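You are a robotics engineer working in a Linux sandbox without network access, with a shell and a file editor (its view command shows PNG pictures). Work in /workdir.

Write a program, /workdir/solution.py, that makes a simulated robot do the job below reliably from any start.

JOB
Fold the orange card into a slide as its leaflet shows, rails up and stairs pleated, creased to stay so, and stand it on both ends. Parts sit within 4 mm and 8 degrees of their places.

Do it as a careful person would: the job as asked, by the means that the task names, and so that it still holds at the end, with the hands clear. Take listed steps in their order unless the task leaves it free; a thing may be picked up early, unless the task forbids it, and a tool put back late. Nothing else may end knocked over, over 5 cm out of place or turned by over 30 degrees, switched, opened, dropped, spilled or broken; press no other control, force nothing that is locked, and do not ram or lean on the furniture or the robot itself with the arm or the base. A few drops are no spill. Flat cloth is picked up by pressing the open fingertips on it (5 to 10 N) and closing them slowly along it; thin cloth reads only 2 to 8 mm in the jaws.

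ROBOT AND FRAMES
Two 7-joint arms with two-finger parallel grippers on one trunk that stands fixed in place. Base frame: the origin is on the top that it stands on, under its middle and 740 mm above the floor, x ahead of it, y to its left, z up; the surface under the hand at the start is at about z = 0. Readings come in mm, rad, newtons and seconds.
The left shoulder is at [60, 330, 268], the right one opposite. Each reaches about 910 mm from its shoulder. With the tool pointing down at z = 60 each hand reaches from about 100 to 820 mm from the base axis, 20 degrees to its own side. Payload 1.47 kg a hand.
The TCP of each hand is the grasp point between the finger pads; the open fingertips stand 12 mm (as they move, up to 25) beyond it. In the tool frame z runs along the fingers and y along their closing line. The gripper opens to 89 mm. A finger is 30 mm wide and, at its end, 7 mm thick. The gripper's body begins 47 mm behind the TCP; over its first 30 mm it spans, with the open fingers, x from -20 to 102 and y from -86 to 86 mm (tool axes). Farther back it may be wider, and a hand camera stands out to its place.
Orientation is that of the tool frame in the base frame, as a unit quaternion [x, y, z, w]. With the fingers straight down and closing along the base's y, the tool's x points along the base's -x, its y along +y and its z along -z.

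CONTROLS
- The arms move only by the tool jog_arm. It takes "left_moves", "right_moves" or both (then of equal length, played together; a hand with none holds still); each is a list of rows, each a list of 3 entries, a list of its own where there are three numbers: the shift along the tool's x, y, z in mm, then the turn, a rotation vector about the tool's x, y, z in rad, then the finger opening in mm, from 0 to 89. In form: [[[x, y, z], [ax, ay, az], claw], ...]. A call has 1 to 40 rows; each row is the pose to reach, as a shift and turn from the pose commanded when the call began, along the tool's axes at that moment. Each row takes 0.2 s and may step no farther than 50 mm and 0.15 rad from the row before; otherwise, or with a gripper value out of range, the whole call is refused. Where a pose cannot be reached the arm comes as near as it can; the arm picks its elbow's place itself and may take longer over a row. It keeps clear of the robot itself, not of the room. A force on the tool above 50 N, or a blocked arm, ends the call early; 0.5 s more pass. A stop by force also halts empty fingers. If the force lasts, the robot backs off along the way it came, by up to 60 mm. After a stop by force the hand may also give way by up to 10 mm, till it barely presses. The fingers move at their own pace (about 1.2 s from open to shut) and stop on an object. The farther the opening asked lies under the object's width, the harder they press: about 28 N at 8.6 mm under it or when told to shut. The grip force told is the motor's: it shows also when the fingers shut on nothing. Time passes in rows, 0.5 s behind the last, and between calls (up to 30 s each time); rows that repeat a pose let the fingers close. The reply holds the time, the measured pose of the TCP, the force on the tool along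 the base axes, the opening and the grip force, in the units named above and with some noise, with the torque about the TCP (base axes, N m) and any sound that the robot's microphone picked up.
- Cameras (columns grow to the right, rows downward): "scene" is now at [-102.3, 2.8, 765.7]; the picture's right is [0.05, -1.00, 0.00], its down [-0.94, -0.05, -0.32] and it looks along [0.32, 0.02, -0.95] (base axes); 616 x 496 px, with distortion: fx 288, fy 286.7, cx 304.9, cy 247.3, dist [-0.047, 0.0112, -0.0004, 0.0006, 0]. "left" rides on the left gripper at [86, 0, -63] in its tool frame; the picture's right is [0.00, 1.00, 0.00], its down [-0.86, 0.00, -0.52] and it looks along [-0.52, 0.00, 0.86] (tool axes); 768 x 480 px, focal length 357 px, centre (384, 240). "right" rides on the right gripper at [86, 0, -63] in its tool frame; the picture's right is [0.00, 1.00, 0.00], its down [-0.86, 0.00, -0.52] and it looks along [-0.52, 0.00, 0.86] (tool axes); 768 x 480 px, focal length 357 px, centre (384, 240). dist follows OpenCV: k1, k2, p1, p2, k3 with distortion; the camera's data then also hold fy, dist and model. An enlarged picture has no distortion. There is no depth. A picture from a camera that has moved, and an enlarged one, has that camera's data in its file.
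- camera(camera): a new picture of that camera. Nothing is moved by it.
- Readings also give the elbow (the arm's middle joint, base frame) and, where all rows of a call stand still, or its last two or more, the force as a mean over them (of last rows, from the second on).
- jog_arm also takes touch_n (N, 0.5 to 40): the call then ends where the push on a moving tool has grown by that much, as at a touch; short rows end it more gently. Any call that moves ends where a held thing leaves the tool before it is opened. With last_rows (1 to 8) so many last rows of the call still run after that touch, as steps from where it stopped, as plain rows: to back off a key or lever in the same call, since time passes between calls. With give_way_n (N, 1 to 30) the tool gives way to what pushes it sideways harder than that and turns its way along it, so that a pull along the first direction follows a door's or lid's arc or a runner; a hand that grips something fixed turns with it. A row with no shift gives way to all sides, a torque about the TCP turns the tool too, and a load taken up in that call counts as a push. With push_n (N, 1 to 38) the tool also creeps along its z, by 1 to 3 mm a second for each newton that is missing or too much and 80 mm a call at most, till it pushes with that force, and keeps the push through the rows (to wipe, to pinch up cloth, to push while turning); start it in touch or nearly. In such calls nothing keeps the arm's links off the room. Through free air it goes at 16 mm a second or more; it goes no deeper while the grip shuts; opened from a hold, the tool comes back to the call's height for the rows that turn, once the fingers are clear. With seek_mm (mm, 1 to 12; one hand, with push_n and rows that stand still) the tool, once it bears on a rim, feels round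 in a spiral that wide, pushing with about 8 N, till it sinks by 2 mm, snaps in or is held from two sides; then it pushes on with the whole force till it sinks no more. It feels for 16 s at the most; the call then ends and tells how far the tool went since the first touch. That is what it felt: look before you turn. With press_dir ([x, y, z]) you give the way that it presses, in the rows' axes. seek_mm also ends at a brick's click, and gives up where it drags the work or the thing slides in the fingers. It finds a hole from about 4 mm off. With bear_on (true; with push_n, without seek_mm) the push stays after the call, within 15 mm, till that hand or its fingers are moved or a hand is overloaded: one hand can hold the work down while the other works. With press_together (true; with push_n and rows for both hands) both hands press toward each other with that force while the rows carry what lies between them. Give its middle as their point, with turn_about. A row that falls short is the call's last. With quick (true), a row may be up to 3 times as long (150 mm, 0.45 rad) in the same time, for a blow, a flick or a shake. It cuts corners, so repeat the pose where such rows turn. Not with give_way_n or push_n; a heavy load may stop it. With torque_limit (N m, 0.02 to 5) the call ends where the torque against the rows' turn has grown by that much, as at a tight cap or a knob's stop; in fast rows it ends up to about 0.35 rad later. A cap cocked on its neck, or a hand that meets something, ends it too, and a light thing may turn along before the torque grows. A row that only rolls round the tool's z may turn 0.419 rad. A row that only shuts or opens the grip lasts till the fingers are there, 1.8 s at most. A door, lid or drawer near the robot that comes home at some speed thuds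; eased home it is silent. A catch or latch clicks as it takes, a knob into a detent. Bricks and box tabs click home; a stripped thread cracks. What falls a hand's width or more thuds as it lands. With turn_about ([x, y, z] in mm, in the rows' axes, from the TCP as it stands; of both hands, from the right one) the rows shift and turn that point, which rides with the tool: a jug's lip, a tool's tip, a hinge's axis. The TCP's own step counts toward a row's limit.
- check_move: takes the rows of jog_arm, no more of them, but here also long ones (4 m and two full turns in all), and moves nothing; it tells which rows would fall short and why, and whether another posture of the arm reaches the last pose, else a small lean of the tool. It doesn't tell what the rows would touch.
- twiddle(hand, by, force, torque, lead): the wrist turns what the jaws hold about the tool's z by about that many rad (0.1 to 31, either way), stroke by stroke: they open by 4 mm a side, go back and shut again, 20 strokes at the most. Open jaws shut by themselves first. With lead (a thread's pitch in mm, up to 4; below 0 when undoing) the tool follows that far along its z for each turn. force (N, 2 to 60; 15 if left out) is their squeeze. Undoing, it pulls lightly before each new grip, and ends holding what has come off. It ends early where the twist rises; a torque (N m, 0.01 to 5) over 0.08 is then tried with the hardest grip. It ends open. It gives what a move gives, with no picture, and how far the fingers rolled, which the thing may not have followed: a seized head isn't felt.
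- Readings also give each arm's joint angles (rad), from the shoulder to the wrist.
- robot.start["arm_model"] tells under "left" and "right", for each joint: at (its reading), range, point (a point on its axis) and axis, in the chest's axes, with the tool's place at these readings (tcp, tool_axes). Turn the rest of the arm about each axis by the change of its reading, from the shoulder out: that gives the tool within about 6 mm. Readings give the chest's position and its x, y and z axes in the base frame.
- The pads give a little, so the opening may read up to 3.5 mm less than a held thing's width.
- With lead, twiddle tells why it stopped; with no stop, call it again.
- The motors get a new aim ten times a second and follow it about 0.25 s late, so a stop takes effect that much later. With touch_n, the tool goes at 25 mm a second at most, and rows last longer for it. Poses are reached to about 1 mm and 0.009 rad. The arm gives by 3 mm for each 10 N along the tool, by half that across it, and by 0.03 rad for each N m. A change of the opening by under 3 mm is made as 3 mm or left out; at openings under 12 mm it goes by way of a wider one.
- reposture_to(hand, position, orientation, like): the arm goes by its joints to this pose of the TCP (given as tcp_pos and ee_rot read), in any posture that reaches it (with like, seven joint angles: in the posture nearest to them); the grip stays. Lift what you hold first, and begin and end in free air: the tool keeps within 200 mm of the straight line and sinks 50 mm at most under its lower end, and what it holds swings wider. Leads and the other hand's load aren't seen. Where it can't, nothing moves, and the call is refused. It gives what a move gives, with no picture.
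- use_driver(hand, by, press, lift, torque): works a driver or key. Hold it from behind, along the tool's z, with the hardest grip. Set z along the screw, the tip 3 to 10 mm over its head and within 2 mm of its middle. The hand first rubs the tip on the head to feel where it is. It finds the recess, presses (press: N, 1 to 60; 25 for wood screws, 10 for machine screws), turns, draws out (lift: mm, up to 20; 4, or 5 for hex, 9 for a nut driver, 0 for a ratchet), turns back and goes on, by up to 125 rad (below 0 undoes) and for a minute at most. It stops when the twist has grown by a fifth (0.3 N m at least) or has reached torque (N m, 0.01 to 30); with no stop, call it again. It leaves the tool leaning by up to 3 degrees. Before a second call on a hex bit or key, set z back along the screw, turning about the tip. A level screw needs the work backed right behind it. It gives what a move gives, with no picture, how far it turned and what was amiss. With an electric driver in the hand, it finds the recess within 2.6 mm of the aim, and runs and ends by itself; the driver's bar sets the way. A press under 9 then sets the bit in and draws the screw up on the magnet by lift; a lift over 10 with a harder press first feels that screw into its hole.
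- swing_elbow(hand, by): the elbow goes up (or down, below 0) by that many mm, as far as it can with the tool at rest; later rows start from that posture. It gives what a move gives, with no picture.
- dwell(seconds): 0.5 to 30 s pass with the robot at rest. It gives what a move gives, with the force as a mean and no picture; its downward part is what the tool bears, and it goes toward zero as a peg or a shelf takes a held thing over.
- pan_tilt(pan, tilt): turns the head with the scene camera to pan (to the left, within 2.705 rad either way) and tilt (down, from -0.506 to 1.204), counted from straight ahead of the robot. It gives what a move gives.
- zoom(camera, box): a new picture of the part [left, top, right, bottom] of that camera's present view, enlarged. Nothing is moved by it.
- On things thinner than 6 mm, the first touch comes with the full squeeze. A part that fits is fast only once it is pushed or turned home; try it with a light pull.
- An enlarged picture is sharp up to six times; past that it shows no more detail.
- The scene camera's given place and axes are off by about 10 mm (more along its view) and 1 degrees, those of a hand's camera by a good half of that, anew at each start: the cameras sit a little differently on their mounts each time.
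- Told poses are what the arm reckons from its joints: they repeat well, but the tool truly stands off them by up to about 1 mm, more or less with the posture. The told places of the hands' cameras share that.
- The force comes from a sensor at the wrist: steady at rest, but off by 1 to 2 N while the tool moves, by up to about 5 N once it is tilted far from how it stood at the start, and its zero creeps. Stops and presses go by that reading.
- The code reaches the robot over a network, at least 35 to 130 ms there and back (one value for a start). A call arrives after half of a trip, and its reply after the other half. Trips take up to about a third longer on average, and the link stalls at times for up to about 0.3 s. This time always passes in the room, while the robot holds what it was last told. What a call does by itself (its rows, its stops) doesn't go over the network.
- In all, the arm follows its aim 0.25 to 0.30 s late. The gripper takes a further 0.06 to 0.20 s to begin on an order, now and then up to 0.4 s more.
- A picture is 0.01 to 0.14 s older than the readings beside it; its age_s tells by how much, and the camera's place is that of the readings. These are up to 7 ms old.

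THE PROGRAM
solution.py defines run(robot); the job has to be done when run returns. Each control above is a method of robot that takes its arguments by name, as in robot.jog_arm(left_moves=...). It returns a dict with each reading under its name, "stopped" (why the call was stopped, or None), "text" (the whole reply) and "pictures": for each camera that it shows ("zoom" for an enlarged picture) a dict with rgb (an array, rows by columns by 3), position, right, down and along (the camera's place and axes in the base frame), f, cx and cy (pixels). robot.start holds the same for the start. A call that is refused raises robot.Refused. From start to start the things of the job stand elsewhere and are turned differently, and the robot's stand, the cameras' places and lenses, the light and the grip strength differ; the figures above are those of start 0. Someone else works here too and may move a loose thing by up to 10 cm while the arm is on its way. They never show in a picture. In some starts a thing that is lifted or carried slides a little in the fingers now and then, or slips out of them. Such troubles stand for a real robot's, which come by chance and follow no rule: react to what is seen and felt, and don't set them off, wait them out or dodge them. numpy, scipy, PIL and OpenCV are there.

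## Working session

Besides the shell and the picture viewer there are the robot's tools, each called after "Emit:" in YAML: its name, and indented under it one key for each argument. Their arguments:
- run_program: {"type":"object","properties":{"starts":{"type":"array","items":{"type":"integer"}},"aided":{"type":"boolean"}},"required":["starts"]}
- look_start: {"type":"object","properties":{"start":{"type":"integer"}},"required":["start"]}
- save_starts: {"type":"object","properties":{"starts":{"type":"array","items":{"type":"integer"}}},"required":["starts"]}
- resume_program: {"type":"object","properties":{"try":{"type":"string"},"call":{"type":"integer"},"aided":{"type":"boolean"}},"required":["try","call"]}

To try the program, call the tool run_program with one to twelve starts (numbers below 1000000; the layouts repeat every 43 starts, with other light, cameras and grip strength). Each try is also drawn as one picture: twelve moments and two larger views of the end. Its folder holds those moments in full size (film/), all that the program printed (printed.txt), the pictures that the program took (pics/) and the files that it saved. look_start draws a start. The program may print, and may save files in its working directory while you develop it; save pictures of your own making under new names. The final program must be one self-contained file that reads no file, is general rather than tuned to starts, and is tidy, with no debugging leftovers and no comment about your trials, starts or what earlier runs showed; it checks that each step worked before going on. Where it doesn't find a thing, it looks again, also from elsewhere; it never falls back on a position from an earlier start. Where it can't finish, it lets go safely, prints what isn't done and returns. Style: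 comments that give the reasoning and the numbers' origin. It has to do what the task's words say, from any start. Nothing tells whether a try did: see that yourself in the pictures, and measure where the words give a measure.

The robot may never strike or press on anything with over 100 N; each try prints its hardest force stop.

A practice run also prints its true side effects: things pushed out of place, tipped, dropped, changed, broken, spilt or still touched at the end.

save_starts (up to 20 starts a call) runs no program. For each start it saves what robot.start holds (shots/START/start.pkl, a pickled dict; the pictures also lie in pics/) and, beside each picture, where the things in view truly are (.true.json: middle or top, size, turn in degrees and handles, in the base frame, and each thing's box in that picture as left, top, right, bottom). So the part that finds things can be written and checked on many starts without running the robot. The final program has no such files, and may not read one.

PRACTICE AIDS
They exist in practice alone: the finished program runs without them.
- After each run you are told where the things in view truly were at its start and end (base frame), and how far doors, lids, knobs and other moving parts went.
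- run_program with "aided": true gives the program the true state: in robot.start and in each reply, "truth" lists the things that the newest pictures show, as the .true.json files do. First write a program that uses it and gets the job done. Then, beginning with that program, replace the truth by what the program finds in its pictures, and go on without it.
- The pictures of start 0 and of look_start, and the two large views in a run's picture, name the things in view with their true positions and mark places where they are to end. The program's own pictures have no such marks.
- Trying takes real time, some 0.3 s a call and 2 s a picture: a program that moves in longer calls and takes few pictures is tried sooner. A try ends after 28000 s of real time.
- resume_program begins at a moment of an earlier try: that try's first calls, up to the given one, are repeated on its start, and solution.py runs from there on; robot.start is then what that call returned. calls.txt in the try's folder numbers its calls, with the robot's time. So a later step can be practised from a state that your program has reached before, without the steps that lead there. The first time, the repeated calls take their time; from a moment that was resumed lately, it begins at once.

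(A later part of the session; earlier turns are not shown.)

```bash
cd /workdir; cat src/e_view.py src/f_rig.py
```

```text
# ----------------------------------------------------------------------------------------------- seeing

def warmth(rgb):
    """Red over blue, which shadow does not change. By lamp and camera it is 0.4 to 0.75 for the table's wood; floor,
    leaflet and robot lie 0.25 to 0.45 under that, and the card 0.8 over it."""
    return np.log((rgb[..., 0] + 6.) / (rgb[..., 2] + 6.))


def commonest(values, low, high):
    counts, edges = np.histogram(values, np.arange(low, high, .02))
    return edges[ndimage.uniform_filter1d(counts, 3, mode='constant').argmax()] + .01


class Camera:
    """How a camera truly sits on its mount, as far as the pictures so far tell, and how warm wood looks to it."""

    def __init__(self, mm, degrees):
        self.offset, self.wood = np.zeros(6), None
        self.cover = np.diag(np.repeat([mm, np.radians(degrees)], 3) ** 2)


class View:
    """One picture without distortion, with the balls that may hide things in it and the hands' poses."""

    def __init__(self, picture, camera, balls, hands):
        self.camera, self.balls, self.hands = camera, balls, hands
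        self.told = pose(np.c_[picture['right'], picture['down'], picture['along']], picture['position'])
        self.focal = np.array([picture['f'], picture.get('fy') or picture['f']])
        self.centre = np.array([picture['cx'], picture['cy']]) - .5
        rgb = picture['rgb']
        if picture.get('dist') is not None:
            matrix = np.vstack([np.c_[np.diag(self.focal), self.centre], Z])
            rgb = cv2.undistort(rgb, matrix, np.array(picture['dist'], float))
        self.rgb = cv2.GaussianBlur(rgb.astype(np.float32), (0, 0), .7)
        self.warmth = warmth(self.rgb)

    @property
    def frame(self):
        return self.told @ twist(self.camera.offset)

    def pixels(self, local):
        """Where points given in the camera's own frame show."""
        return self.centre + self.focal * local[..., :2] / np.maximum(local[..., 2:], 1e-3)

    def project(self, points):
        return self.pixels(apply(inv(self.frame), points))

    def inside(self, pixels, border=2):
        return ((pixels > border) & (pixels < np.array(self.warmth.shape[::-1]) - 1 - border)).all(-1)

    def hidden(self, points, slack):
        """Whether a ball of the robot, grown by slack, stands between the camera and each point."""
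        eye = self.frame[:3, 3]
        offsets, radii = self.balls[:, :3] - eye, self.balls[:, 3] + slack
        far = np.linalg.norm(points - eye, axis=-1, keepdims=True)
        along, squares = (points - eye) / far @ offsets.T, (offsets ** 2).sum(-1)
        housing = squares < (radii + 10) ** 2
        return (~housing & (along > 0) & (along < far + radii / 2) & (squares - along ** 2 < radii ** 2)).any(-1)

    @staticmethod
    def sample(image, pixels):
        pixels = np.clip(pixels, -10, 10000).astype(np.float32)
        return cv2.remap(image, pixels[..., 0], pixels[..., 1], cv2.INTER_LINEAR, borderMode=cv2.BORDER_REPLICATE)

    def from_above(self):
        """The warmth of each cell of the table's plane."""
        pixels = self.project(GRID)
        return np.where(self.inside(pixels, 4), self.sample(self.warmth, pixels), -9)

    def wood_and_orange(self):
        excess = self.from_above() - self.camera.wood
        return (excess > -.14) & (excess < .4), excess >= .4


def flat_outline(frame):
    """The cells that the flat card covers."""
    mask = np.zeros(GRID.shape[:2], np.uint8)
    for corners in PANELS:
        cv2.fillConvexPoly(mask, np.int32(16 * cell_of(apply(frame, corners))[:, ::-1]), 1, shift=4)
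    return mask > 0


def find_flat_card(view):
    """Slides the flat card's outline over the table at every heading. Gives the best pose and its score (up to 1).

    Orange inside and wood around count for it, and the reverse against it; what is hidden does not count."""
    wood, orange = view.wood_and_orange()
    signed = orange.astype(np.float32) - wood
    middle, half = np.round(cell_of(np.zeros(3))).astype(int), 50
    best = (-1., None)
    for yaw in np.radians(np.arange(0, 360, 3)):
        frame = turn(Z, yaw) @ shift(-CUTS[-1] / 2, 0, THICK / 2)
        inner = flat_outline(frame)[middle[0] - half:middle[0] + half + 1, middle[1] - half:middle[1] + half + 1]
        ring = ndimage.binary_dilation(inner, iterations=4) & ~inner
        score = cv2.filter2D(signed, -1, np.float32(inner / inner.sum() - ring / ring.sum()) / 2)
        cell = np.unravel_index(score.argmax(), score.shape)
        best = max(best, (score[cell], shift(*GRID[cell]) @ frame), key=lambda entry: entry[0])
    return best[1], best[0]


RIM = rim_points(5.)
PRISMS = np.array([np.vstack([corners + Z * THICK / 2, corners - Z * THICK / 2]) for corners in PANELS])


def outline_points(view, panels):
    """The points of the card's rims that make its outline in the view; panels are poses in the camera's frame.

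    Gives their panels, their places on the flat card, and the outline's outward direction in the picture."""
    panel, place, along, _ = RIM

    def local(points):
        return apply(panels[panel], points[:, None])[:, 0]

    tangent = view.pixels(local(place + along)) - view.pixels(local(place))
    normal = unit(tangent[:, ::-1] * (1, -1) + 1e-9)
    # Either side of a rim may be outline, and then it is the edge of that face which lies farther out.
    outer = np.sign(((view.pixels(local(place + Z)) - view.pixels(local(place))) * normal).sum(-1))[:, None] * Z * THICK / 2
    ahead = local(place)[:, 2] > 25
    panel, place, normal = np.tile(panel, 2), np.vstack([place + outer, place - outer]), np.vstack([normal, -normal])
    pixels = view.pixels(local(place))
    drawn = np.zeros(view.warmth.shape, np.uint8)
    for corners in apply(panels, PRISMS):
        hull = cv2.convexHull(np.int32(8 * np.clip(view.pixels(corners), -20000, 20000)))
        cv2.fillConvexPoly(drawn, hull, 1, shift=3)
    keep = np.tile(ahead, 2) & view.inside(pixels, 4)
    keep &= ~view.sample(drawn, pixels[:, None] + normal[:, None] * np.array([[2.], [5.]])).any(1)
    keep &= ~view.hidden(apply(view.frame, local(place)), 2.)
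    return panel[keep], place[keep], normal[keep]


def find_edges(view, pixels, normal, reach):
    """How far along each normal, within its reach (in pixels), orange ends, and how clearly it does."""
    steps = reach[:, None] * np.linspace(-1.5, 1.5, 49)
    excess = view.sample(view.warmth, pixels[:, None] + steps[..., None] * normal[:, None]) - view.camera.wood
    orange = np.clip((excess - .25) / .3, 0, 1)
    drop = ndimage.correlate1d(orange, np.repeat([1, 0, -1], [7, 1, 7]) / 7, axis=1, mode='nearest')
    best = (drop * np.exp(-np.linspace(-1.5, 1.5, 49) ** 2 / 2))[:, 8:-8].argmax(1) + 8
    rows = np.arange(len(best))
    found = steps[rows, best]
    # Warmth is no linear measure in a blurred edge. The share of the card's colour in 6 pixels across it is.
    for _ in range(2):
        across = found[:, None] + np.linspace(-3, 3, 13)
        rgb = view.sample(view.rgb, pixels[:, None] + across[..., None] * normal[:, None])
        contrast = rgb[:, 0] - rgb[:, -1]
        share = ((rgb - rgb[:, -1:]) * contrast[:, None]).sum(-1) / ((contrast ** 2).sum(-1, keepdims=True) + 1)
        found = found + np.clip(6 * (share[:, 1:] + share[:, :-1]).mean(1) / 2 - 3, -1.5, 1.5)
    return found, np.clip(2 * drop[rows, best] - .4, 0, 1)


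class Card:
    """The card as it is believed to be. frame is the pose of the anchor panel, in the holder's tool frame if any."""

    def __init__(self, frame, folds=FLAT, anchor=CHUTE, holder=None):
        self.frame, self.folds, self.anchor, self.holder = frame, np.array(folds, float), anchor, holder
        self.match, self.doubt = 0., np.full(14, np.inf)

    def panels(self):
        """The panels' poses in the room, as the holder stands now."""
        return (self.holder.at if self.holder else np.eye(4)) @ self.frame @ panel_frames(self.folds, self.anchor)

    def fitted(self, views, sway, bend=0., reach=12.):
        """Fits the card's outline to the views, along with the errors of their cameras' mounts.

        sway (a shift and a turn in the card's axes) and bend (the folds) tell how far off it may be, and reach
        how far in mm its edges are looked for. The result's match is the share of the outline that was found and its
        doubt what is left of sway and bend. learn() keeps what was found out about the cameras."""
        cameras = list(dict.fromkeys(view.camera for view in views))
        slots = {camera: slice(14 + 6 * i, 20 + 6 * i) for i, camera in enumerate(cameras)}
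        root = block_diag(np.diag(np.r_[sway, bend * np.ones(8)]), *[np.linalg.cholesky(c.cover) for c in cameras])
        pivot = shift(*PANELS[self.anchor].mean(0))

        def card_at(x):
            change = root @ x
            return Card(self.frame @ pivot @ twist(change[:6]) @ inv(pivot), self.folds + change[6:14], self.anchor, self.holder)

        def panels_at(x):
            card, change = card_at(x), root @ x
            panels = card.frame @ panel_frames(card.folds, card.anchor)
            return [inv(view.frame @ twist(change[slots[view.camera]])) @ view.hands.get(self.holder, np.eye(4)) @ panels
                    for view in views]

        x, unknown = np.zeros(len(root)), np.flatnonzero(np.diag(root))
        for mm in list(np.geomspace(reach, 1.5, 8)) + [1.5]:
            base, nudged = panels_at(x), [panels_at(x + 1e-3 * np.eye(len(x))[i]) for i in unknown]
            parts = []
            for k, view in enumerate(views):
                panel, place, normal = outline_points(view, base[k])
                if not len(panel):
                    continue
                local = apply(np.array([base[k]] + [panels[k] for panels in nudged])[:, panel], place[:, None])[:, :, 0]
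                pixels = view.pixels(local)
                span = np.maximum(3, mm * view.focal[0] / local[0, :, 2])
                found, clear = find_edges(view, pixels[0], normal, span)
                # Neighbours err alike, so a point counts as if it were 1 pixel and 0.6 mm off.
                noise = np.hypot(1, .6 * view.focal[0] / local[0, :, 2])
                parts.append((((pixels[1:] - pixels[0]) * normal).sum(-1).T * 1e3, found, clear, span, noise))
            if not parts:
                return card_at(x)
            rates, found, clear, span, noise = (np.concatenate(column) for column in zip(*parts))
            step = np.zeros(len(unknown))
            for _ in range(4):
                weight = clear / noise ** 2 / (1 + ((found - rates @ step) / (span / 3)) ** 2)
                stiff = rates.T @ (weight[:, None] * rates) + np.eye(len(unknown))
                step = np.linalg.solve(stiff, rates.T @ (weight * found) - x[unknown])
            x[unknown] += step

        card, cover = card_at(x), root[:, unknown] @ np.linalg.inv(stiff) @ root[:, unknown].T
        card.match = np.mean((clear > .3) & (abs(found - rates @ step) < 1.5 * noise))
        card.doubt = np.sqrt(np.diag(cover)[:14])
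        card.mounts = [(camera, camera.offset + (root @ x)[slot], cover[slot, slot]) for camera, slot in slots.items()]
        return card

    def learn(self):
        # The arms' told poses are off by up to 1 mm, by posture, so the mounts are never taken as better known.
        for camera, offset, cover in self.mounts:
            camera.offset, camera.cover = offset, cover + Camera(.5, .1).cover
        return self


# ----------------------------------------------------------------------------------------------- moving

class Hand:
    def __init__(self, start, side):
        self.side, self.sign, self.arm = side, 1 if side == 'left' else -1, Arm(start, side)
        self.parked = np.full(7, np.inf)

    def read(self, reply):
        key = self.side + '_'
        self.at = pose(Rotation.from_quat(reply[key + 'ee_rot']).as_matrix(), reply[key + 'tcp_pos'])
        self.q = np.array(reply[key + 'joint angles'])
        self.force = np.array(reply[key + 'ft_force'])
        self.opening = reply[key + 'finger_gap']

    def balls(self):
        return np.column_stack(self.arm.balls(self.q, hand_balls(self.opening)))


def best_worth(postures):
    return postures[0][0] if postures else -np.inf


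class Rig:
    """The robot's controls in terms of poses, with ways that keep clear of the room."""

    def __init__(self, robot):
        self.robot, self.room, self.card = robot, None, None
        self.hands = [Hand(robot.start, side) for side in SIDES]
        # The errors of the cameras' told places are those of the robot's description.
        self.cameras = {'scene': Camera(12, 1.), 'left': Camera(6, .6), 'right': Camera(6, .6)}
        self.cameras['scene'].wood = commonest(warmth(robot.start['pictures']['scene']['rgb']), .34, .95)
        self.random = np.random.default_rng(0)
        self.note(robot.start)
        for hand in self.hands:
            hand.aim, hand.gap = hand.at, min(89., hand.opening)

    def other(self, hand):
        return self.hands[hand is self.hands[0]]

    def load(self, holder):
        """Balls of the card if that hand holds it, in its tool's frame; with None, if it is on the table."""
        if not self.card or self.card.holder is not holder:
            return np.zeros((0, 4))
        return moved(self.card.frame, card_balls(self.card.folds, self.card.anchor))

    def note(self, reply):
        for hand in self.hands:
            hand.read(reply)
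            if reply.get('stopped'):        # after a stop both arms go on from where they are
                hand.aim = hand.at
        return (reply.get('stopped') or '').split('\n')[0]

    def play(self, hand, poses, gap=None, **options):
        """Plays one row a pose. Gives why it was stopped, or ''."""
        hand.gap = hand.gap if gap is None else float(gap)
        for first in range(0, len(poses), 40):
            batch = poses[first:first + 40]
            steps = [inv(hand.aim) @ goal for goal in batch]
            rows = [[step[:3, 3].tolist(), rotvec(step).tolist(), hand.gap] for step in steps]
            hand.aim = batch[-1]
            stopped = self.note(self.robot.jog_arm(**{hand.side + '_moves': rows}, **options))
            if stopped:
                return stopped
        return ''

    def go(self, hand, *poses, mm=30., rad=.12, gap=None):
        """Goes straight through the poses and makes sure that the hand got there."""
        stopped = self.play(hand, route([hand.aim, *poses], mm, rad) + [poses[-1]], gap)
        far, wide = apart(hand.at, poses[-1])
        if stopped:
            raise Trouble(f'the {hand.side} hand was stopped: {stopped}')
        if far > 5 or wide > .05:
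            hand.aim = hand.at
            raise NoWay(f'the {hand.side} hand fell short by {far:.0f} mm and {wide:.2f} rad')

    def follow(self, hand, poses):
        """Plays the poses against whatever the card sets against them."""
        stopped = self.play(hand, poses + poses[-1:])
        if stopped:
            raise Trouble(f'the {hand.side} hand was stopped: {stopped}')

    def grip(self, hand, gap):
        # A row that only works the fingers lasts till they are there; the second lets them settle.
        self.play(hand, [hand.aim] * 2, gap)

    def pinch(self, hand):
        self.grip(hand, 0)
        return self.holds(hand)

    def take_hold(self, hand, before, pinch, gap, mm=12.):
        self.go(hand, before, gap=gap)
        self.go(hand, pinch, mm=mm)
        if not self.pinch(hand):
            self.go(hand, before, gap=gap)
            raise Missed(f'the {hand.side} fingers missed the card')

    @staticmethod
    def holds(hand):
        """The opening reads 2 mm on the card and 0 on nothing."""
        return 1 < hand.opening < 4

    def wait(self, seconds):
        self.note(self.robot.dwell(seconds=seconds))

    def settle(self):
        """With both hands free of each other, takes their measured poses as the base of the next rows."""
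        self.wait(.5)
        for hand in self.hands:
            hand.aim = hand.at

    def view(self, name):
        picture = self.robot.camera(camera=name)['pictures'][name]
        balls = np.vstack([STAND_BALLS] + [hand.balls() for hand in self.hands])
        return View(picture, self.cameras[name], balls, {hand: hand.at for hand in self.hands})

    def clearance(self, hand, q, gap, working=False):
        """The least distance of arm, hand and load from room and robot in each posture of q.

        At work, the hand is meant to come close to the table, the card and the other hand."""
        own = hand_balls(gap)
        centres, radii = hand.arm.balls(q, np.vstack([own, self.load(hand)]))
        links, mate = len(LINK_BALLS), self.other(hand)
        solid = np.r_[UPPER_ARM:links, links + FINGER_BALLS:links + len(own)] if working else np.r_[UPPER_ARM:len(radii)]
        others = mate.balls()[:links] if working else np.vstack([mate.balls(), moved(mate.at, self.load(mate)), self.load(None)])
        return np.min([(self.room.to_things(centres[..., SHOULDER:, :]) - radii[SHOULDER:]).min(-1),
                       (self.room.to_table(centres[..., solid, :]) - radii[solid]).min(-1),
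                       ball_gaps(centres[..., WRIST:, :], radii[WRIST:], centres[..., :UPPER_ARM, :], radii[:UPPER_ARM]),
                       ball_gaps(centres, radii, others[:, :3], others[:, 3])], 0)

    def postures(self, hand, poses, gap, seeds=40, like=None):
        """Postures at the first pose from which the hand can jog through the rest, as (worth, posture), best first."""
        arm = hand.arm
        q = np.vstack([hand.q if like is None else like, arm.seeds(seeds, self.random)])
        q, miss = arm.solve(poses[0], q, 30)
        q = q[miss < .5]
        worth = self.worth(hand, q, [poses[0]] + route(poses, 40, .15), gap) - 1.5 * abs(q - hand.q).sum(-1)
        return [(worth[i], q[i]) for i in np.argsort(-worth) if worth[i] > -np.inf]

    def worth(self, hand, q, path, gap):
        """How well the hand can jog along path from each of the postures; minus infinity where it cannot."""
        ways, room = hand.arm.track(q, path)
        clear = np.zeros(len(q))
        clear[room > 0] = self.clearance(hand, ways[:, room > 0], gap, working=True).min(0)
        # Clearance counts up to 40 mm and the joints' room up to 0.3 rad.
        return np.where(clear > MARGIN / 2, np.minimum(clear, 40) + 60 * np.minimum(room, .3), -np.inf)

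    def leaning(self, hand, q):
        """The turn that would set the held card level, in each posture."""
        normal = (hand.arm.tool(q) @ self.card.frame)[..., :3, 2]
        return unit(np.cross(normal, Z) + 1e-9) * np.arccos(np.clip(normal[..., 2:], -1, 1))

    def joint_way(self, hand, goal, level):
        """Postures that lead to goal on straight lines of the joints, clear of everything; None if none are found.

        Trees of such lines grow from both ends towards random postures till they meet. With level, the held card
        keeps within 25 degrees of it."""
        at_ends = self.clearance(hand, np.array([hand.q, goal]), hand.gap)
        if at_ends[1] < 0:
            return None
        needed = min(2 * MARGIN, at_ends.min() - 2)

        def free(a, b):
            a, b = np.broadcast_arrays(a, b)
            good = np.ones(len(a), bool)
            # A coarse pass weeds out most lines cheaply; the fine one looks every 0.04 rad.
            for count in (5, int(abs(b - a).max(initial=0) / .04) + 2):
                if good.any():
                    q = a[good] + np.linspace(0, 1, count)[:, None, None] * (b - a)[good]
                    steady = np.linalg.norm(self.leaning(hand, q), axis=-1).max(0) < np.radians(25) if level else True
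                    good[good] = steady & (self.clearance(hand, q, hand.gap).min(0) > needed)
            return good

        def nearest(tree, postures):
            return np.linalg.norm(np.array([way[-1] for way in tree]) - postures[:, None], axis=-1).argmin(1)

        def straightened(way):
            ahead = np.flatnonzero(free(way[0], np.array(way[1:])) | (np.arange(len(way) - 1) == 0))[-1] + 1
            return [way[ahead]] + (straightened(way[ahead:]) if ahead < len(way) - 1 else [])

        trees, new = ([[hand.q]], [[goal]]), [[goal]]
        for count in range(60):
            tree = trees[count % 2]
            ends = np.array([way[-1] for way in new]).reshape(-1, 7)
            mates = [tree[i] for i in nearest(tree, ends)]
            for i in np.flatnonzero(free(ends, np.array([way[-1] for way in mates]).reshape(-1, 7)))[:1]:
                return straightened((mates[i] + new[i][::-1])[::-1 if count % 2 else 1])
            targets = hand.arm.seeds(100, self.random)
            stems = [tree[i] for i in nearest(tree, targets)]
            starts = np.array([way[-1] for way in stems])
            ends = starts + unit(targets - starts) * self.random.uniform(.1, 1., (len(stems), 1))
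            if level:
                tools = hand.arm.tool(ends)
                tools[:, :3, :3] = Rotation.from_rotvec(self.leaning(hand, ends)).as_matrix() @ tools[:, :3, :3]
                ends = np.clip(hand.arm.solve(tools, ends, 2)[0], hand.arm.low + JOINT_ROOM, hand.arm.high - JOINT_ROOM)
            new = [stems[i] + [ends[i]] for i in np.flatnonzero(free(starts, ends))]
            tree += new
        return None

    def travel(self, hand, goals, level=False):
        """Takes the arm by its joints to the first of the postures to which there is a way."""
        for goal in goals:
            way = self.joint_way(hand, goal, level)
            if way is None:
                continue
            try:
                for a, b in zip([hand.q] + way, way):
                    # In pieces of 0.6 rad the tool keeps near a straight line, so reposture_to makes no way of its own.
                    for q in np.linspace(a, b, int(np.ceil(abs(b - a).max() / .6 - .01)) + 1)[1:]:
                        self.repose(hand, q)
                return
            except self.robot.Refused:
                continue
        raise NoWay(f'the {hand.side} arm finds no clear way')

    def repose(self, hand, q):
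        goal = hand.arm.tool(q)
        stopped = self.note(self.robot.reposture_to(
            hand=hand.side, position=goal[:3, 3].tolist(), like=q.tolist(),
            orientation=Rotation.from_matrix(goal[:3, :3]).as_quat().tolist()))
        if stopped:
            raise Trouble(f'the {hand.side} arm was stopped on its way: {stopped}')
        hand.aim = goal

    def reach(self, hand, poses, gap, like=None):
        """Brings the hand to the first pose, in a posture from which it can jog through the rest."""
        if gap != hand.gap:
            self.grip(hand, gap)
        options = self.postures(hand, poses, gap, 120, like)
        self.travel(hand, [q for _, q in options[:6]])
        self.go(hand, poses[0])

    def park(self, hand):
        """Stands the upper arm upright, with the shoulder's bulge turned outward and the hand hanging some 400 mm out
        and up: clear of the table, of the head's view and of the other arm's way. Next to a wall the forearm is raised."""
        if abs(hand.q - hand.parked).max() < .1:
            return
        bulge, outward, raised = np.transpose(list(itertools.product((2.6, -2.6), np.radians(np.arange(-55, 150, 20)), (0, 1))))
        q = [0, .15, 0, 1.55, 0, 1.6, np.clip(hand.q[6], -2.5, 2.5)] + np.outer(raised, [0, 0, 0, -.85, 0, -.9, 0])
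        q[:, :3:2] = hand.sign * np.sign(hand.arm.axes[0, 2]) * np.c_[bulge, wrap(outward - bulge)]
        clear = np.where(hand.arm.room(q).min(-1) > 0, self.clearance(hand, q, hand.gap), 0)
        worth = np.minimum(clear, 60) - np.where(raised, 4 + abs(outward - .45), 5 * abs(outward - .45)) + bulge
        self.travel(hand, [q[i] for i in np.argsort(-worth) if clear[i] > MARGIN][:6])
        hand.parked = hand.q
```

```bash
cd /workdir; cat src/g_plan.py src/h_fetch.py
```

```text
# ------------------------------------------------------------------------------- planning on the table

STRADDLE = 171.         # here the 30 mm fingers, astride the strip, touch the rails' ends
LANDING = 176.          # they come down 5 mm short of them
BALANCE = 149.          # the flat card's centre of area
GYRATION = 85.          # and the mean distance of its area from there
BITE = 22.              # how deep the chute's foot is pinched
JAWS = 20.              # the opening for that
OVERHANG = 22.          # how far the finger under it is to clear the table's edge
FLAT_RIM = rim_points(28.)[1]
FLAT_RIM = FLAT_RIM[(abs(FLAT_RIM[:, 1]) > HALF + 1) | (FLAT_RIM[:, 0] < 1)
                    | (FLAT_RIM[:, 0] > CUTS[1]) & (abs(FLAT_RIM[:, 1]) > HALF - 1) | (FLAT_RIM[:, 0] > CUTS[-1] - 1)]


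def openings(x):
    """The openings astride the card, 82 mm wide at the rails and 48 mm behind them: to come down, and to steer it
    without squeezing it."""
    return (89., 84.) if x < CUTS[1] else (58., 50.)


def astride(x, facing, height=0., landing=False):
    """The tool in the flat card's frame, fingers on both sides of the card, their tips so high over the table."""
    return shift(x) @ fingers_at(Z * (height - THICK / 2), -Z, facing * X, openings(x)[not landing])


def leading(tools, leads):
    """The tools turned through the play of the 30 mm fingers with 2 mm to spare, anticlockwise for a lead of 1."""
    return tools @ turn(-Z, leads * 2 / 30)


def foot_pinch(facing, depth=BITE):
    """The tool in the card's frame, pinching the chute's foot by its faces."""
    return fingers_at(X * depth, X, facing * Y)


def pinch_way(frame, facing):
    return [frame @ foot_pinch(facing, -60), frame @ foot_pinch(facing), shift(z=50) @ frame @ foot_pinch(facing)]


def overhang(room, frames):
    """By how much the finger under the chute's foot would clear the table's edge."""
    return room.beyond_edge(apply(frames, np.array([[BITE, 16, 0], [BITE, -16, 0]]))).min(-1)


def hand_room(room, tools, gap):
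    """How clear the gripper is, in each of the poses, of things and of the table."""
    balls = hand_balls(gap)
    centres = apply(tools, balls[:, :3])
    return np.minimum((room.to_things(centres) - balls[:, 3]).min(-1),
                      (room.to_table(centres) - balls[:, 3])[..., FINGER_BALLS:].min(-1))


def choose_pinch(rig, frame, margin=MARGIN / 2):
    """The hand and the side for its camera with which the chute's foot is best pinched where it is, if any."""
    options = []
    for hand, facing in itertools.product(rig.hands, (1, -1)):
        way = pinch_way(frame, facing)
        if hand_room(rig.room, way[1], JAWS) > margin:
            options += [(worth, hand, facing) for worth, _ in rig.postures(hand, way, JAWS)[:1]]
    return max(options, key=lambda option: option[0], default=None)


class Stroke:
    """One go of a hand: its mode, the card's frames, how the fingers lead the card in each, and a posture to begin in."""

    def __init__(self, mode, frames, leads, posture):
        self.mode, self.frames, self.leads, self.posture = mode, frames, leads, posture
        self.hand, self.facing, self.place = mode
        self.first = LANDING if self.place == STRADDLE else self.place

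    def landing(self, height, frame=None):
        return (self.frames[0] if frame is None else frame) @ astride(self.first, self.facing, height, landing=True)

    def seats(self):
        return leading(astride(self.place, self.facing), self.leads)

    def way(self):
        tools = self.frames @ self.seats()
        return [self.landing(ABOVE), self.landing(0), *tools, shift(z=ABOVE) @ tools[-1]]


ABOVE = 100.                            # a stroke begins and ends so high over the card
PLACES = (50., 90., 130., STRADDLE, 210., 245., 275.)       # where the fingers may be astride
STEP, SPIN = 12., np.radians(4)         # the moves of the search, and the size of its cells
RELAY = 400.                            # a further stroke weighs as much as so many mm of way
LIFTED = -1
REVERSAL = 60.                          # and so does a change of the fingers' lead, which is inexact
STATE = np.dtype([('frame', float, (4, 4)), ('mode', int), ('q', float, 7), ('lead', int), ('cost', float), ('parent', int)])


class Search:
    """A best-first search for strokes that bring the chute's foot out over the open edge; the first is in none of the
    barred modes.

    Fingers astride the card can move it sideways and turn it, and at the rails' ends push it chute first; they cannot
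    pull it. Between mast, arm and leaflet only few postures get through, so a state holds the arm's posture besides
    the card's frame and the mode (hand, side of the camera, place). Between strokes the mode is LIFTED."""

    def __init__(self, rig, frame, barred=()):
        self.rig, self.room, self.seen = rig, rig.room, set()
        self.modes = list(itertools.product(rig.hands, (1, -1), PLACES))
        self.barred = np.array([mode in barred for mode in self.modes])
        self.signs, self.places, self.gaps = np.transpose([(hand.sign, x, openings(x)[0]) for hand, _, x in self.modes])
        self.seats = np.array([astride(place, facing) for _, facing, place in self.modes])
        # The card may start out closer to something than it is to come later.
        self.least = np.clip(self.room.to_things(apply(frame, FLAT_RIM)).min() - 1, 1, MARGIN / 2)
        self.start = np.array([(frame, LIFTED, np.zeros(7), 0, 0, -1)], STATE)

    def tools(self, states):
        return states['frame'] @ leading(self.seats[states['mode']], states['lead'])

    def keys(self, states):
        """A number for each state's cell. Cells between strokes are three times as coarse, and ignore the posture."""
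        frames, down = states['frame'], (states['mode'] != LIFTED)[:, None]
        spot = np.c_[(frames @ shift(STRADDLE))[:, :2, 3] / STEP, heading(frames) / SPIN] / np.where(down, 1, 3)
        cells = np.c_[spot, states['mode'], down * states['q'][:, :5:2] / 1.5, overhang(self.room, frames) > OVERHANG]
        return np.floor(cells).astype(int) @ np.cumprod([1, 256, 256, 128, 32, 8, 8, 8])

    def unseen(self, states):
        """The cheapest state of each cell that the search has not been in."""
        states = states[np.argsort(states['cost'])]
        keys, first = np.unique(self.keys(states), return_index=True)
        return states[first[[key not in self.seen for key in keys.tolist()]]]

    def follow(self, states, heights, rounds=3):
        """Takes the arms through the heights over each state, and gives the least room that they have on the way."""
        clear = np.full(len(states), np.inf)
        for hand, gap, height in itertools.product(self.rig.hands, set(self.gaps), heights):
            own = ((self.signs == hand.sign) & (self.gaps == gap))[states['mode']] & (clear > MARGIN)
            tools = shift(z=height) @ self.tools(states[own])
            q, miss = hand.arm.solve(tools, states['q'][own], rounds)
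            follows = (miss < 1) & (abs(q - states['q'][own]).max(-1) < (.4 if rounds == 3 else 7))
            room = np.minimum(self.rig.clearance(hand, q, gap, working=True), MARGIN + 100 * hand.arm.room(q).min(-1) - 3)
            clear[own], states['q'][own] = np.minimum(clear[own], follows * room), q
        return clear

    def possible(self, states):
        """Those states in which card and gripper have room and the table is under the fingers and the card's middle."""
        frames, tools = states['frame'], self.tools(states)
        inland = -np.maximum(self.room.beyond_edge(tools[:, :3, 3]), self.room.beyond_edge((frames @ shift(STRADDLE))[:, :3, 3]))
        good = (self.room.to_things(apply(frames, FLAT_RIM)).min(-1) > self.least) & (inland > 45)
        for gap in set(self.gaps):
            own = good & (self.gaps == gap)[states['mode']]
            good[own] = hand_room(self.room, tools[own], gap) > MARGIN
        return states[good]

    def priced(self, states, clear, length):
        """Those states that the arm can take. Their way counts for more where less than 35 mm are free."""
        card = self.room.to_things(apply(states['frame'], FLAT_RIM)).min(-1)
        states['cost'] += length * ((np.maximum(35 - np.array([clear, card]), 0) / 10) ** 2).sum(0)
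        return states[clear > MARGIN]

    def landings(self, states, seeds=24):
        states = np.repeat(states, len(self.modes))
        states['mode'] = np.arange(len(states)) % len(self.modes)
        # The light last steps give way between the fingers and steer worst.
        states['cost'] += RELAY * (1 + (self.places[states['mode']] > CUTS[4]))
        states = np.repeat(self.possible(states[(states['parent'] > 0) | ~self.barred[states['mode']]]), seeds)
        states['q'] = self.rig.hands[0].arm.seeds(len(states), self.rig.random)
        states = states[self.follow(states, [ABOVE], 20) > MARGIN]
        return self.priced(states, self.follow(states, np.linspace(ABOVE, 0, 4)), 4 * STEP)

    def moves(self, states):
        steps = np.array(list(itertools.product((0, -1), (0, 1, -1), (0, 1, -1)))[1:])
        states, steps = np.repeat(states, len(steps)), np.tile(steps, (len(states), 1))
        place = self.places[states['mode']]
        states['frame'] = states['frame'] @ shift(place) @ on_table(*(steps * (STEP, STEP, SPIN)).T) @ shift(-place)
        # The card lags in the fingers if they have to give it a torque against the table's friction (per unit of that).
        ahead, aside, spin = (steps * (STEP, STEP, SPIN)).T
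        aside = aside + spin * (BALANCE - place)
        torque = (GYRATION ** 2 * spin + (BALANCE - place) * aside) / np.linalg.norm([ahead, aside, GYRATION * spin], axis=0)
        # The rails' ends, 65 mm apart, take a small torque without any lag.
        lead = np.where(abs(torque) > 30, np.sign(torque), states['lead'] * (ahead == 0))
        states['cost'] += STEP * (np.linalg.norm(steps, axis=1) + (torque / GYRATION) ** 2)
        states['cost'] += REVERSAL * abs(lead - states['lead']) * abs(states['lead'])
        states['lead'] = lead
        states = self.possible(self.unseen(states[(steps[:, 0] == 0) | (place == STRADDLE)]))
        return self.priced(states, self.follow(states, [0]), STEP)

    def lifts(self, states):
        lifted = states.copy()
        lifted['mode'], lifted['lead'] = LIFTED, 0
        new = [key not in self.seen for key in self.keys(lifted).tolist()]
        return lifted[new][self.follow(states[new], np.linspace(0, ABOVE, 4)[1:]) > MARGIN]

    def strokes(self):
        """The strokes of the cheapest plan; none if there is no plan."""
        waiting, passed = self.start, []
        while len(waiting):
            missing = np.maximum(OVERHANG - overhang(self.room, waiting['frame']), 0)
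            # Overrating what is still to go makes the search much shorter, and its plans little longer.
            bound = waiting['cost'] + 3 * missing + RELAY * ((waiting['mode'] == LIFTED) & (missing > 0))
            due = bound < bound.min() + 5 * STEP
            now, waiting, missing = waiting[due], waiting[~due], missing[due]
            passed.append(now.copy())
            now['parent'], lifted = sum(map(len, passed)) - len(now) + np.arange(len(now)), now['mode'] == LIFTED
            for state in now[lifted & (missing == 0)]:
                if choose_pinch(self.rig, state['frame'], 2 * MARGIN):
                    return self.traced(np.concatenate(passed), state['parent'])
            new = self.unseen(np.concatenate([self.landings(now[lifted]), self.moves(now[~lifted]), self.lifts(now[~lifted])]))
            self.seen.update(self.keys(new).tolist())
            waiting = np.concatenate([waiting, new])
        return []

    def traced(self, states, last):
        chain = [last]
        while states['parent'][chain[-1]] >= 0:
            chain.append(states['parent'][chain[-1]])
        parts = [states[list(part)] for _, part in itertools.groupby(chain[::-1], lambda k: states['mode'][k])]
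        return [Stroke(self.modes[part['mode'][0]], part['frame'], part['lead'], part['q'][0]) for part in parts[1::2]]


# ------------------------------------------------------------------------------------ fetching the card

FOUND = .7              # a fit holds if so much of the card's visible outline is where it should be


def lying(mm):
    """How far off a card on the table may be, if its middle is known to so many mm."""
    return np.array([mm, mm, .3, .002, .002, mm / 200])


def shifted(a, b):
    """The farthest that an end of the card lies apart in two frames."""
    ends = np.outer([0, CUTS[-1]], X)
    return np.linalg.norm(apply(a, ends) - apply(b, ends), axis=-1).max()


def look_around(rig):
    views = []
    for pan in (1.4, -1.4, 0.):
        rig.note(rig.robot.pan_tilt(pan=pan, tilt=1.2))
        views.append(rig.view('scene'))
    return views


def locate(rig, views):
    """Searches the whole table for the flat card."""
    for view in views[::-1]:
        frame, score = find_flat_card(view)
        card = Card(frame).fitted(views, lying(12), reach=20)
        if score > .4 and card.match > FOUND:
            rig.card = card.learn()
            return
    raise Trouble('the flat card is not to be seen')


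def relocate(rig):
    for hand in rig.hands:
        rig.park(hand)
    views = look_around(rig)
    locate(rig, views)
    return views


def still_there(rig, camera, mm):
    """Looks whether the card lies within so many mm of where it is believed to, and refines its place."""
    card = rig.card.fitted([rig.view(camera)], lying(mm / 2), reach=mm)
    if card.match < FOUND or shifted(card.frame, rig.card.frame) > 2 * mm:
        return False
    rig.card = card
    return True


def sight_fingertips(hand, views):
    """Far views leave a hand camera's shift and tilt confused by some mm. The open fingers' tips settle that: they are
    the top of the two patches that are black in all views."""
    view, camera = views[0], views[0].camera
    brightest = np.max([view.rgb for view in views], (0, 3))
    labels, _ = ndimage.label(brightest < .4 * np.median(brightest))
    seen = []
    for half in np.array_split(labels[-5], 2):
        rows, columns = np.nonzero(labels == np.bincount(half[half > 0], minlength=1).argmax())
        seen += [columns[rows < rows.min() + 4].mean(), rows.min()]
    tips = apply(view.hands[hand], np.array([[13.4, y, tip(hand.opening)] for y in (-50, 50)]))
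    offsets = camera.offset + np.vstack([np.zeros(6), 1e-3 * np.eye(6)])
    shown, *nudged = view.pixels(apply(inv(view.told @ twist(offsets)), tips)).reshape(7, 4)
    rates = (nudged - shown).T * 1e3
    if abs(seen - shown).max() < 30:
        gain = camera.cover @ rates.T @ np.linalg.inv(rates @ camera.cover @ rates.T + 2 ** 2 * np.eye(4))
        camera.offset, camera.cover = camera.offset + gain @ (seen - shown), camera.cover - gain @ rates @ camera.cover


def study(rig, hand):
    """Looks at the card from three sides with a hand's camera, which tells the card's place apart from the camera's
    error, and gives the views. The head watches that nobody moves the card meanwhile; if so, there are none."""
    middle = (rig.card.frame @ shift(STRADDLE))[:3, 3]
    inland = np.arctan2(*-rig.room.outward[1::-1])
    views, taken = [rig.view('scene')], []
    for angle, far in itertools.product(hand.sign * np.array([.2, 1, -.6, 1.8, -1.4, 2.6, -2.2]), (230, 130)):
        spot = on_table(*middle[:2], inland + angle) @ fingers_at(X * far + Z * (HOVER + 20), -Z, X, 89)
        if len(taken) < 3 and angle not in taken:
            with suppress(NoWay):
                rig.reach(hand, [spot], 89)
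                views.append(rig.view(hand.side))
                taken.append(angle)
    rig.park(hand)
    views.append(rig.view('scene'))
    # Each camera has its own colour cast.
    rig.cameras[hand.side].wood = commonest([view.from_above()[rig.room.bare] for view in views[1:-1]], .1, 1.1)
    before, after = (rig.card.fitted([view], lying(5)) for view in (views[0], views[-1]))
    card = rig.card.fitted(views, lying(8), reach=20)
    if min(card.match, after.match) < FOUND or shifted(before.frame, after.frame) > 3:
        return []
    rig.card = card.learn()
    sight_fingertips(hand, views[1:-1])
    return views[1:-1]


def survey(rig):
    """Maps the table and finds the card: first roughly, so as to move the arms out of the head's view, then again, and
    last with the hands' cameras. They see what the arms hide from the head, and how far the leaflet leans back."""
    for hand in rig.hands:
        if hand.at[2, 3] < HOVER:
            rig.go(hand, at_height(hand.aim, HOVER + 20))
    views = look_around(rig)
    rig.room = Room(views)
    for _ in range(4):
        later = relocate(rig)
        # Pictures that show the card somewhere else would put an orange thing on the map.
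        views = (views if views and rig.card.fitted(views, lying(1)).match > FOUND else []) + later
        rig.room = Room(views, flat_outline(rig.card.frame))
        close = list(itertools.takewhile(len, (study(rig, hand) for hand in rig.hands)))
        if len(close) == 2:
            rig.room = Room(views + close[0] + close[1], flat_outline(rig.card.frame))
            return
        views = []
    raise Trouble('the card does not lie still')


def land(rig, stroke):
    """Comes down astride the card till the fingers feel the table. Tells whether the card was still there."""
    hand = stroke.hand
    # Someone may move the card while the arm is on its way, so the last look is from just above it.
    for height in (ABOVE, 25):
        rig.go(hand, stroke.landing(height, rig.card.frame))
        if not still_there(rig, hand.side, 10):
            return False
    rig.go(hand, stroke.landing(5, rig.card.frame), mm=8)
    if not rig.play(hand, route([hand.aim, stroke.landing(-4, rig.card.frame)], mm=1), touch_n=2):
        raise NoWay('the fingers did not get down to the table')
    return True


def shove(rig, stroke):
    """Takes the card through the stroke. Tells whether it is in sight afterwards."""
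    hand, (wide, snug) = stroke.hand, openings(stroke.place)
    rig.park(rig.other(hand))
    rig.reach(hand, stroke.way(), wide, stroke.posture)
    try:
        if not land(rig, stroke):
            return False
        frame, seats = rig.card.frame, stroke.seats()
        # The fingers must stay within the card's thickness of the table, so they slide on it with a light push.
        level = shift(z=hand.at[2, 3] - stroke.landing(0, frame)[2, 3] + .5)
        rig.play(hand, [level @ frame @ astride(stroke.first, stroke.facing)] * 3, snug)
        way = [hand.aim, level @ frame @ seats[0], *(level @ stroke.frames @ seats)[1:]]
        rig.play(hand, route(way, mm=6, rad=.03), push_n=3)
        rig.settle()
        rig.card = Card(at_height(hand.aim @ inv(seats[-1]), THICK / 2))
        rig.play(hand, [shift(z=1) @ hand.aim] * 2, wide)
    finally:
        rig.go(hand, at_height(hand.aim, stroke.landing(ABOVE)[2, 3]))
    return still_there(rig, hand.side, 20)


def take(rig, hand, facing):
    """Pinches the chute's foot where it juts over the edge, and lifts the card."""
    rig.park(rig.other(hand))
    rig.reach(hand, pinch_way(rig.card.frame, facing), JAWS)
    if not still_there(rig, 'scene', 6) or overhang(rig.room, rig.card.frame) < OVERHANG / 3:
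        return False
    before, pinch, lifted = pinch_way(rig.card.frame, facing)
    rig.go(hand, before)
    stopped = rig.play(hand, route([before, pinch], mm=5), touch_n=4)
    if not stopped and rig.pinch(hand):
        rig.card = Card(inv(foot_pinch(facing)), holder=hand)
        rig.go(hand, lifted, mm=10)
        return True
    rig.grip(hand, JAWS)
    rig.go(hand, before, mm=10)
    return False


def fetch(rig):
    """Shoves the card to the table's open edge and takes it there."""
    survey(rig)
    barred = []
    for _ in range(16):
        frame, seen = rig.card.frame, True
        with suppress(NoWay):       # the searches draw other postures each time
            if pinch := overhang(rig.room, frame) > OVERHANG / 2 and choose_pinch(rig, frame):
                if take(rig, *pinch[1:]):
                    return
                seen = False
            elif strokes := Search(rig, frame, barred).strokes():
                barred.append(strokes[0].mode)
                seen = shove(rig, strokes[0])
            else:
                barred = []
                survey(rig)
        if not seen:
            relocate(rig)
        if shifted(frame, rig.card.frame) > STEP:
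            barred = []
    raise Trouble('the card does not get to the edge')
```

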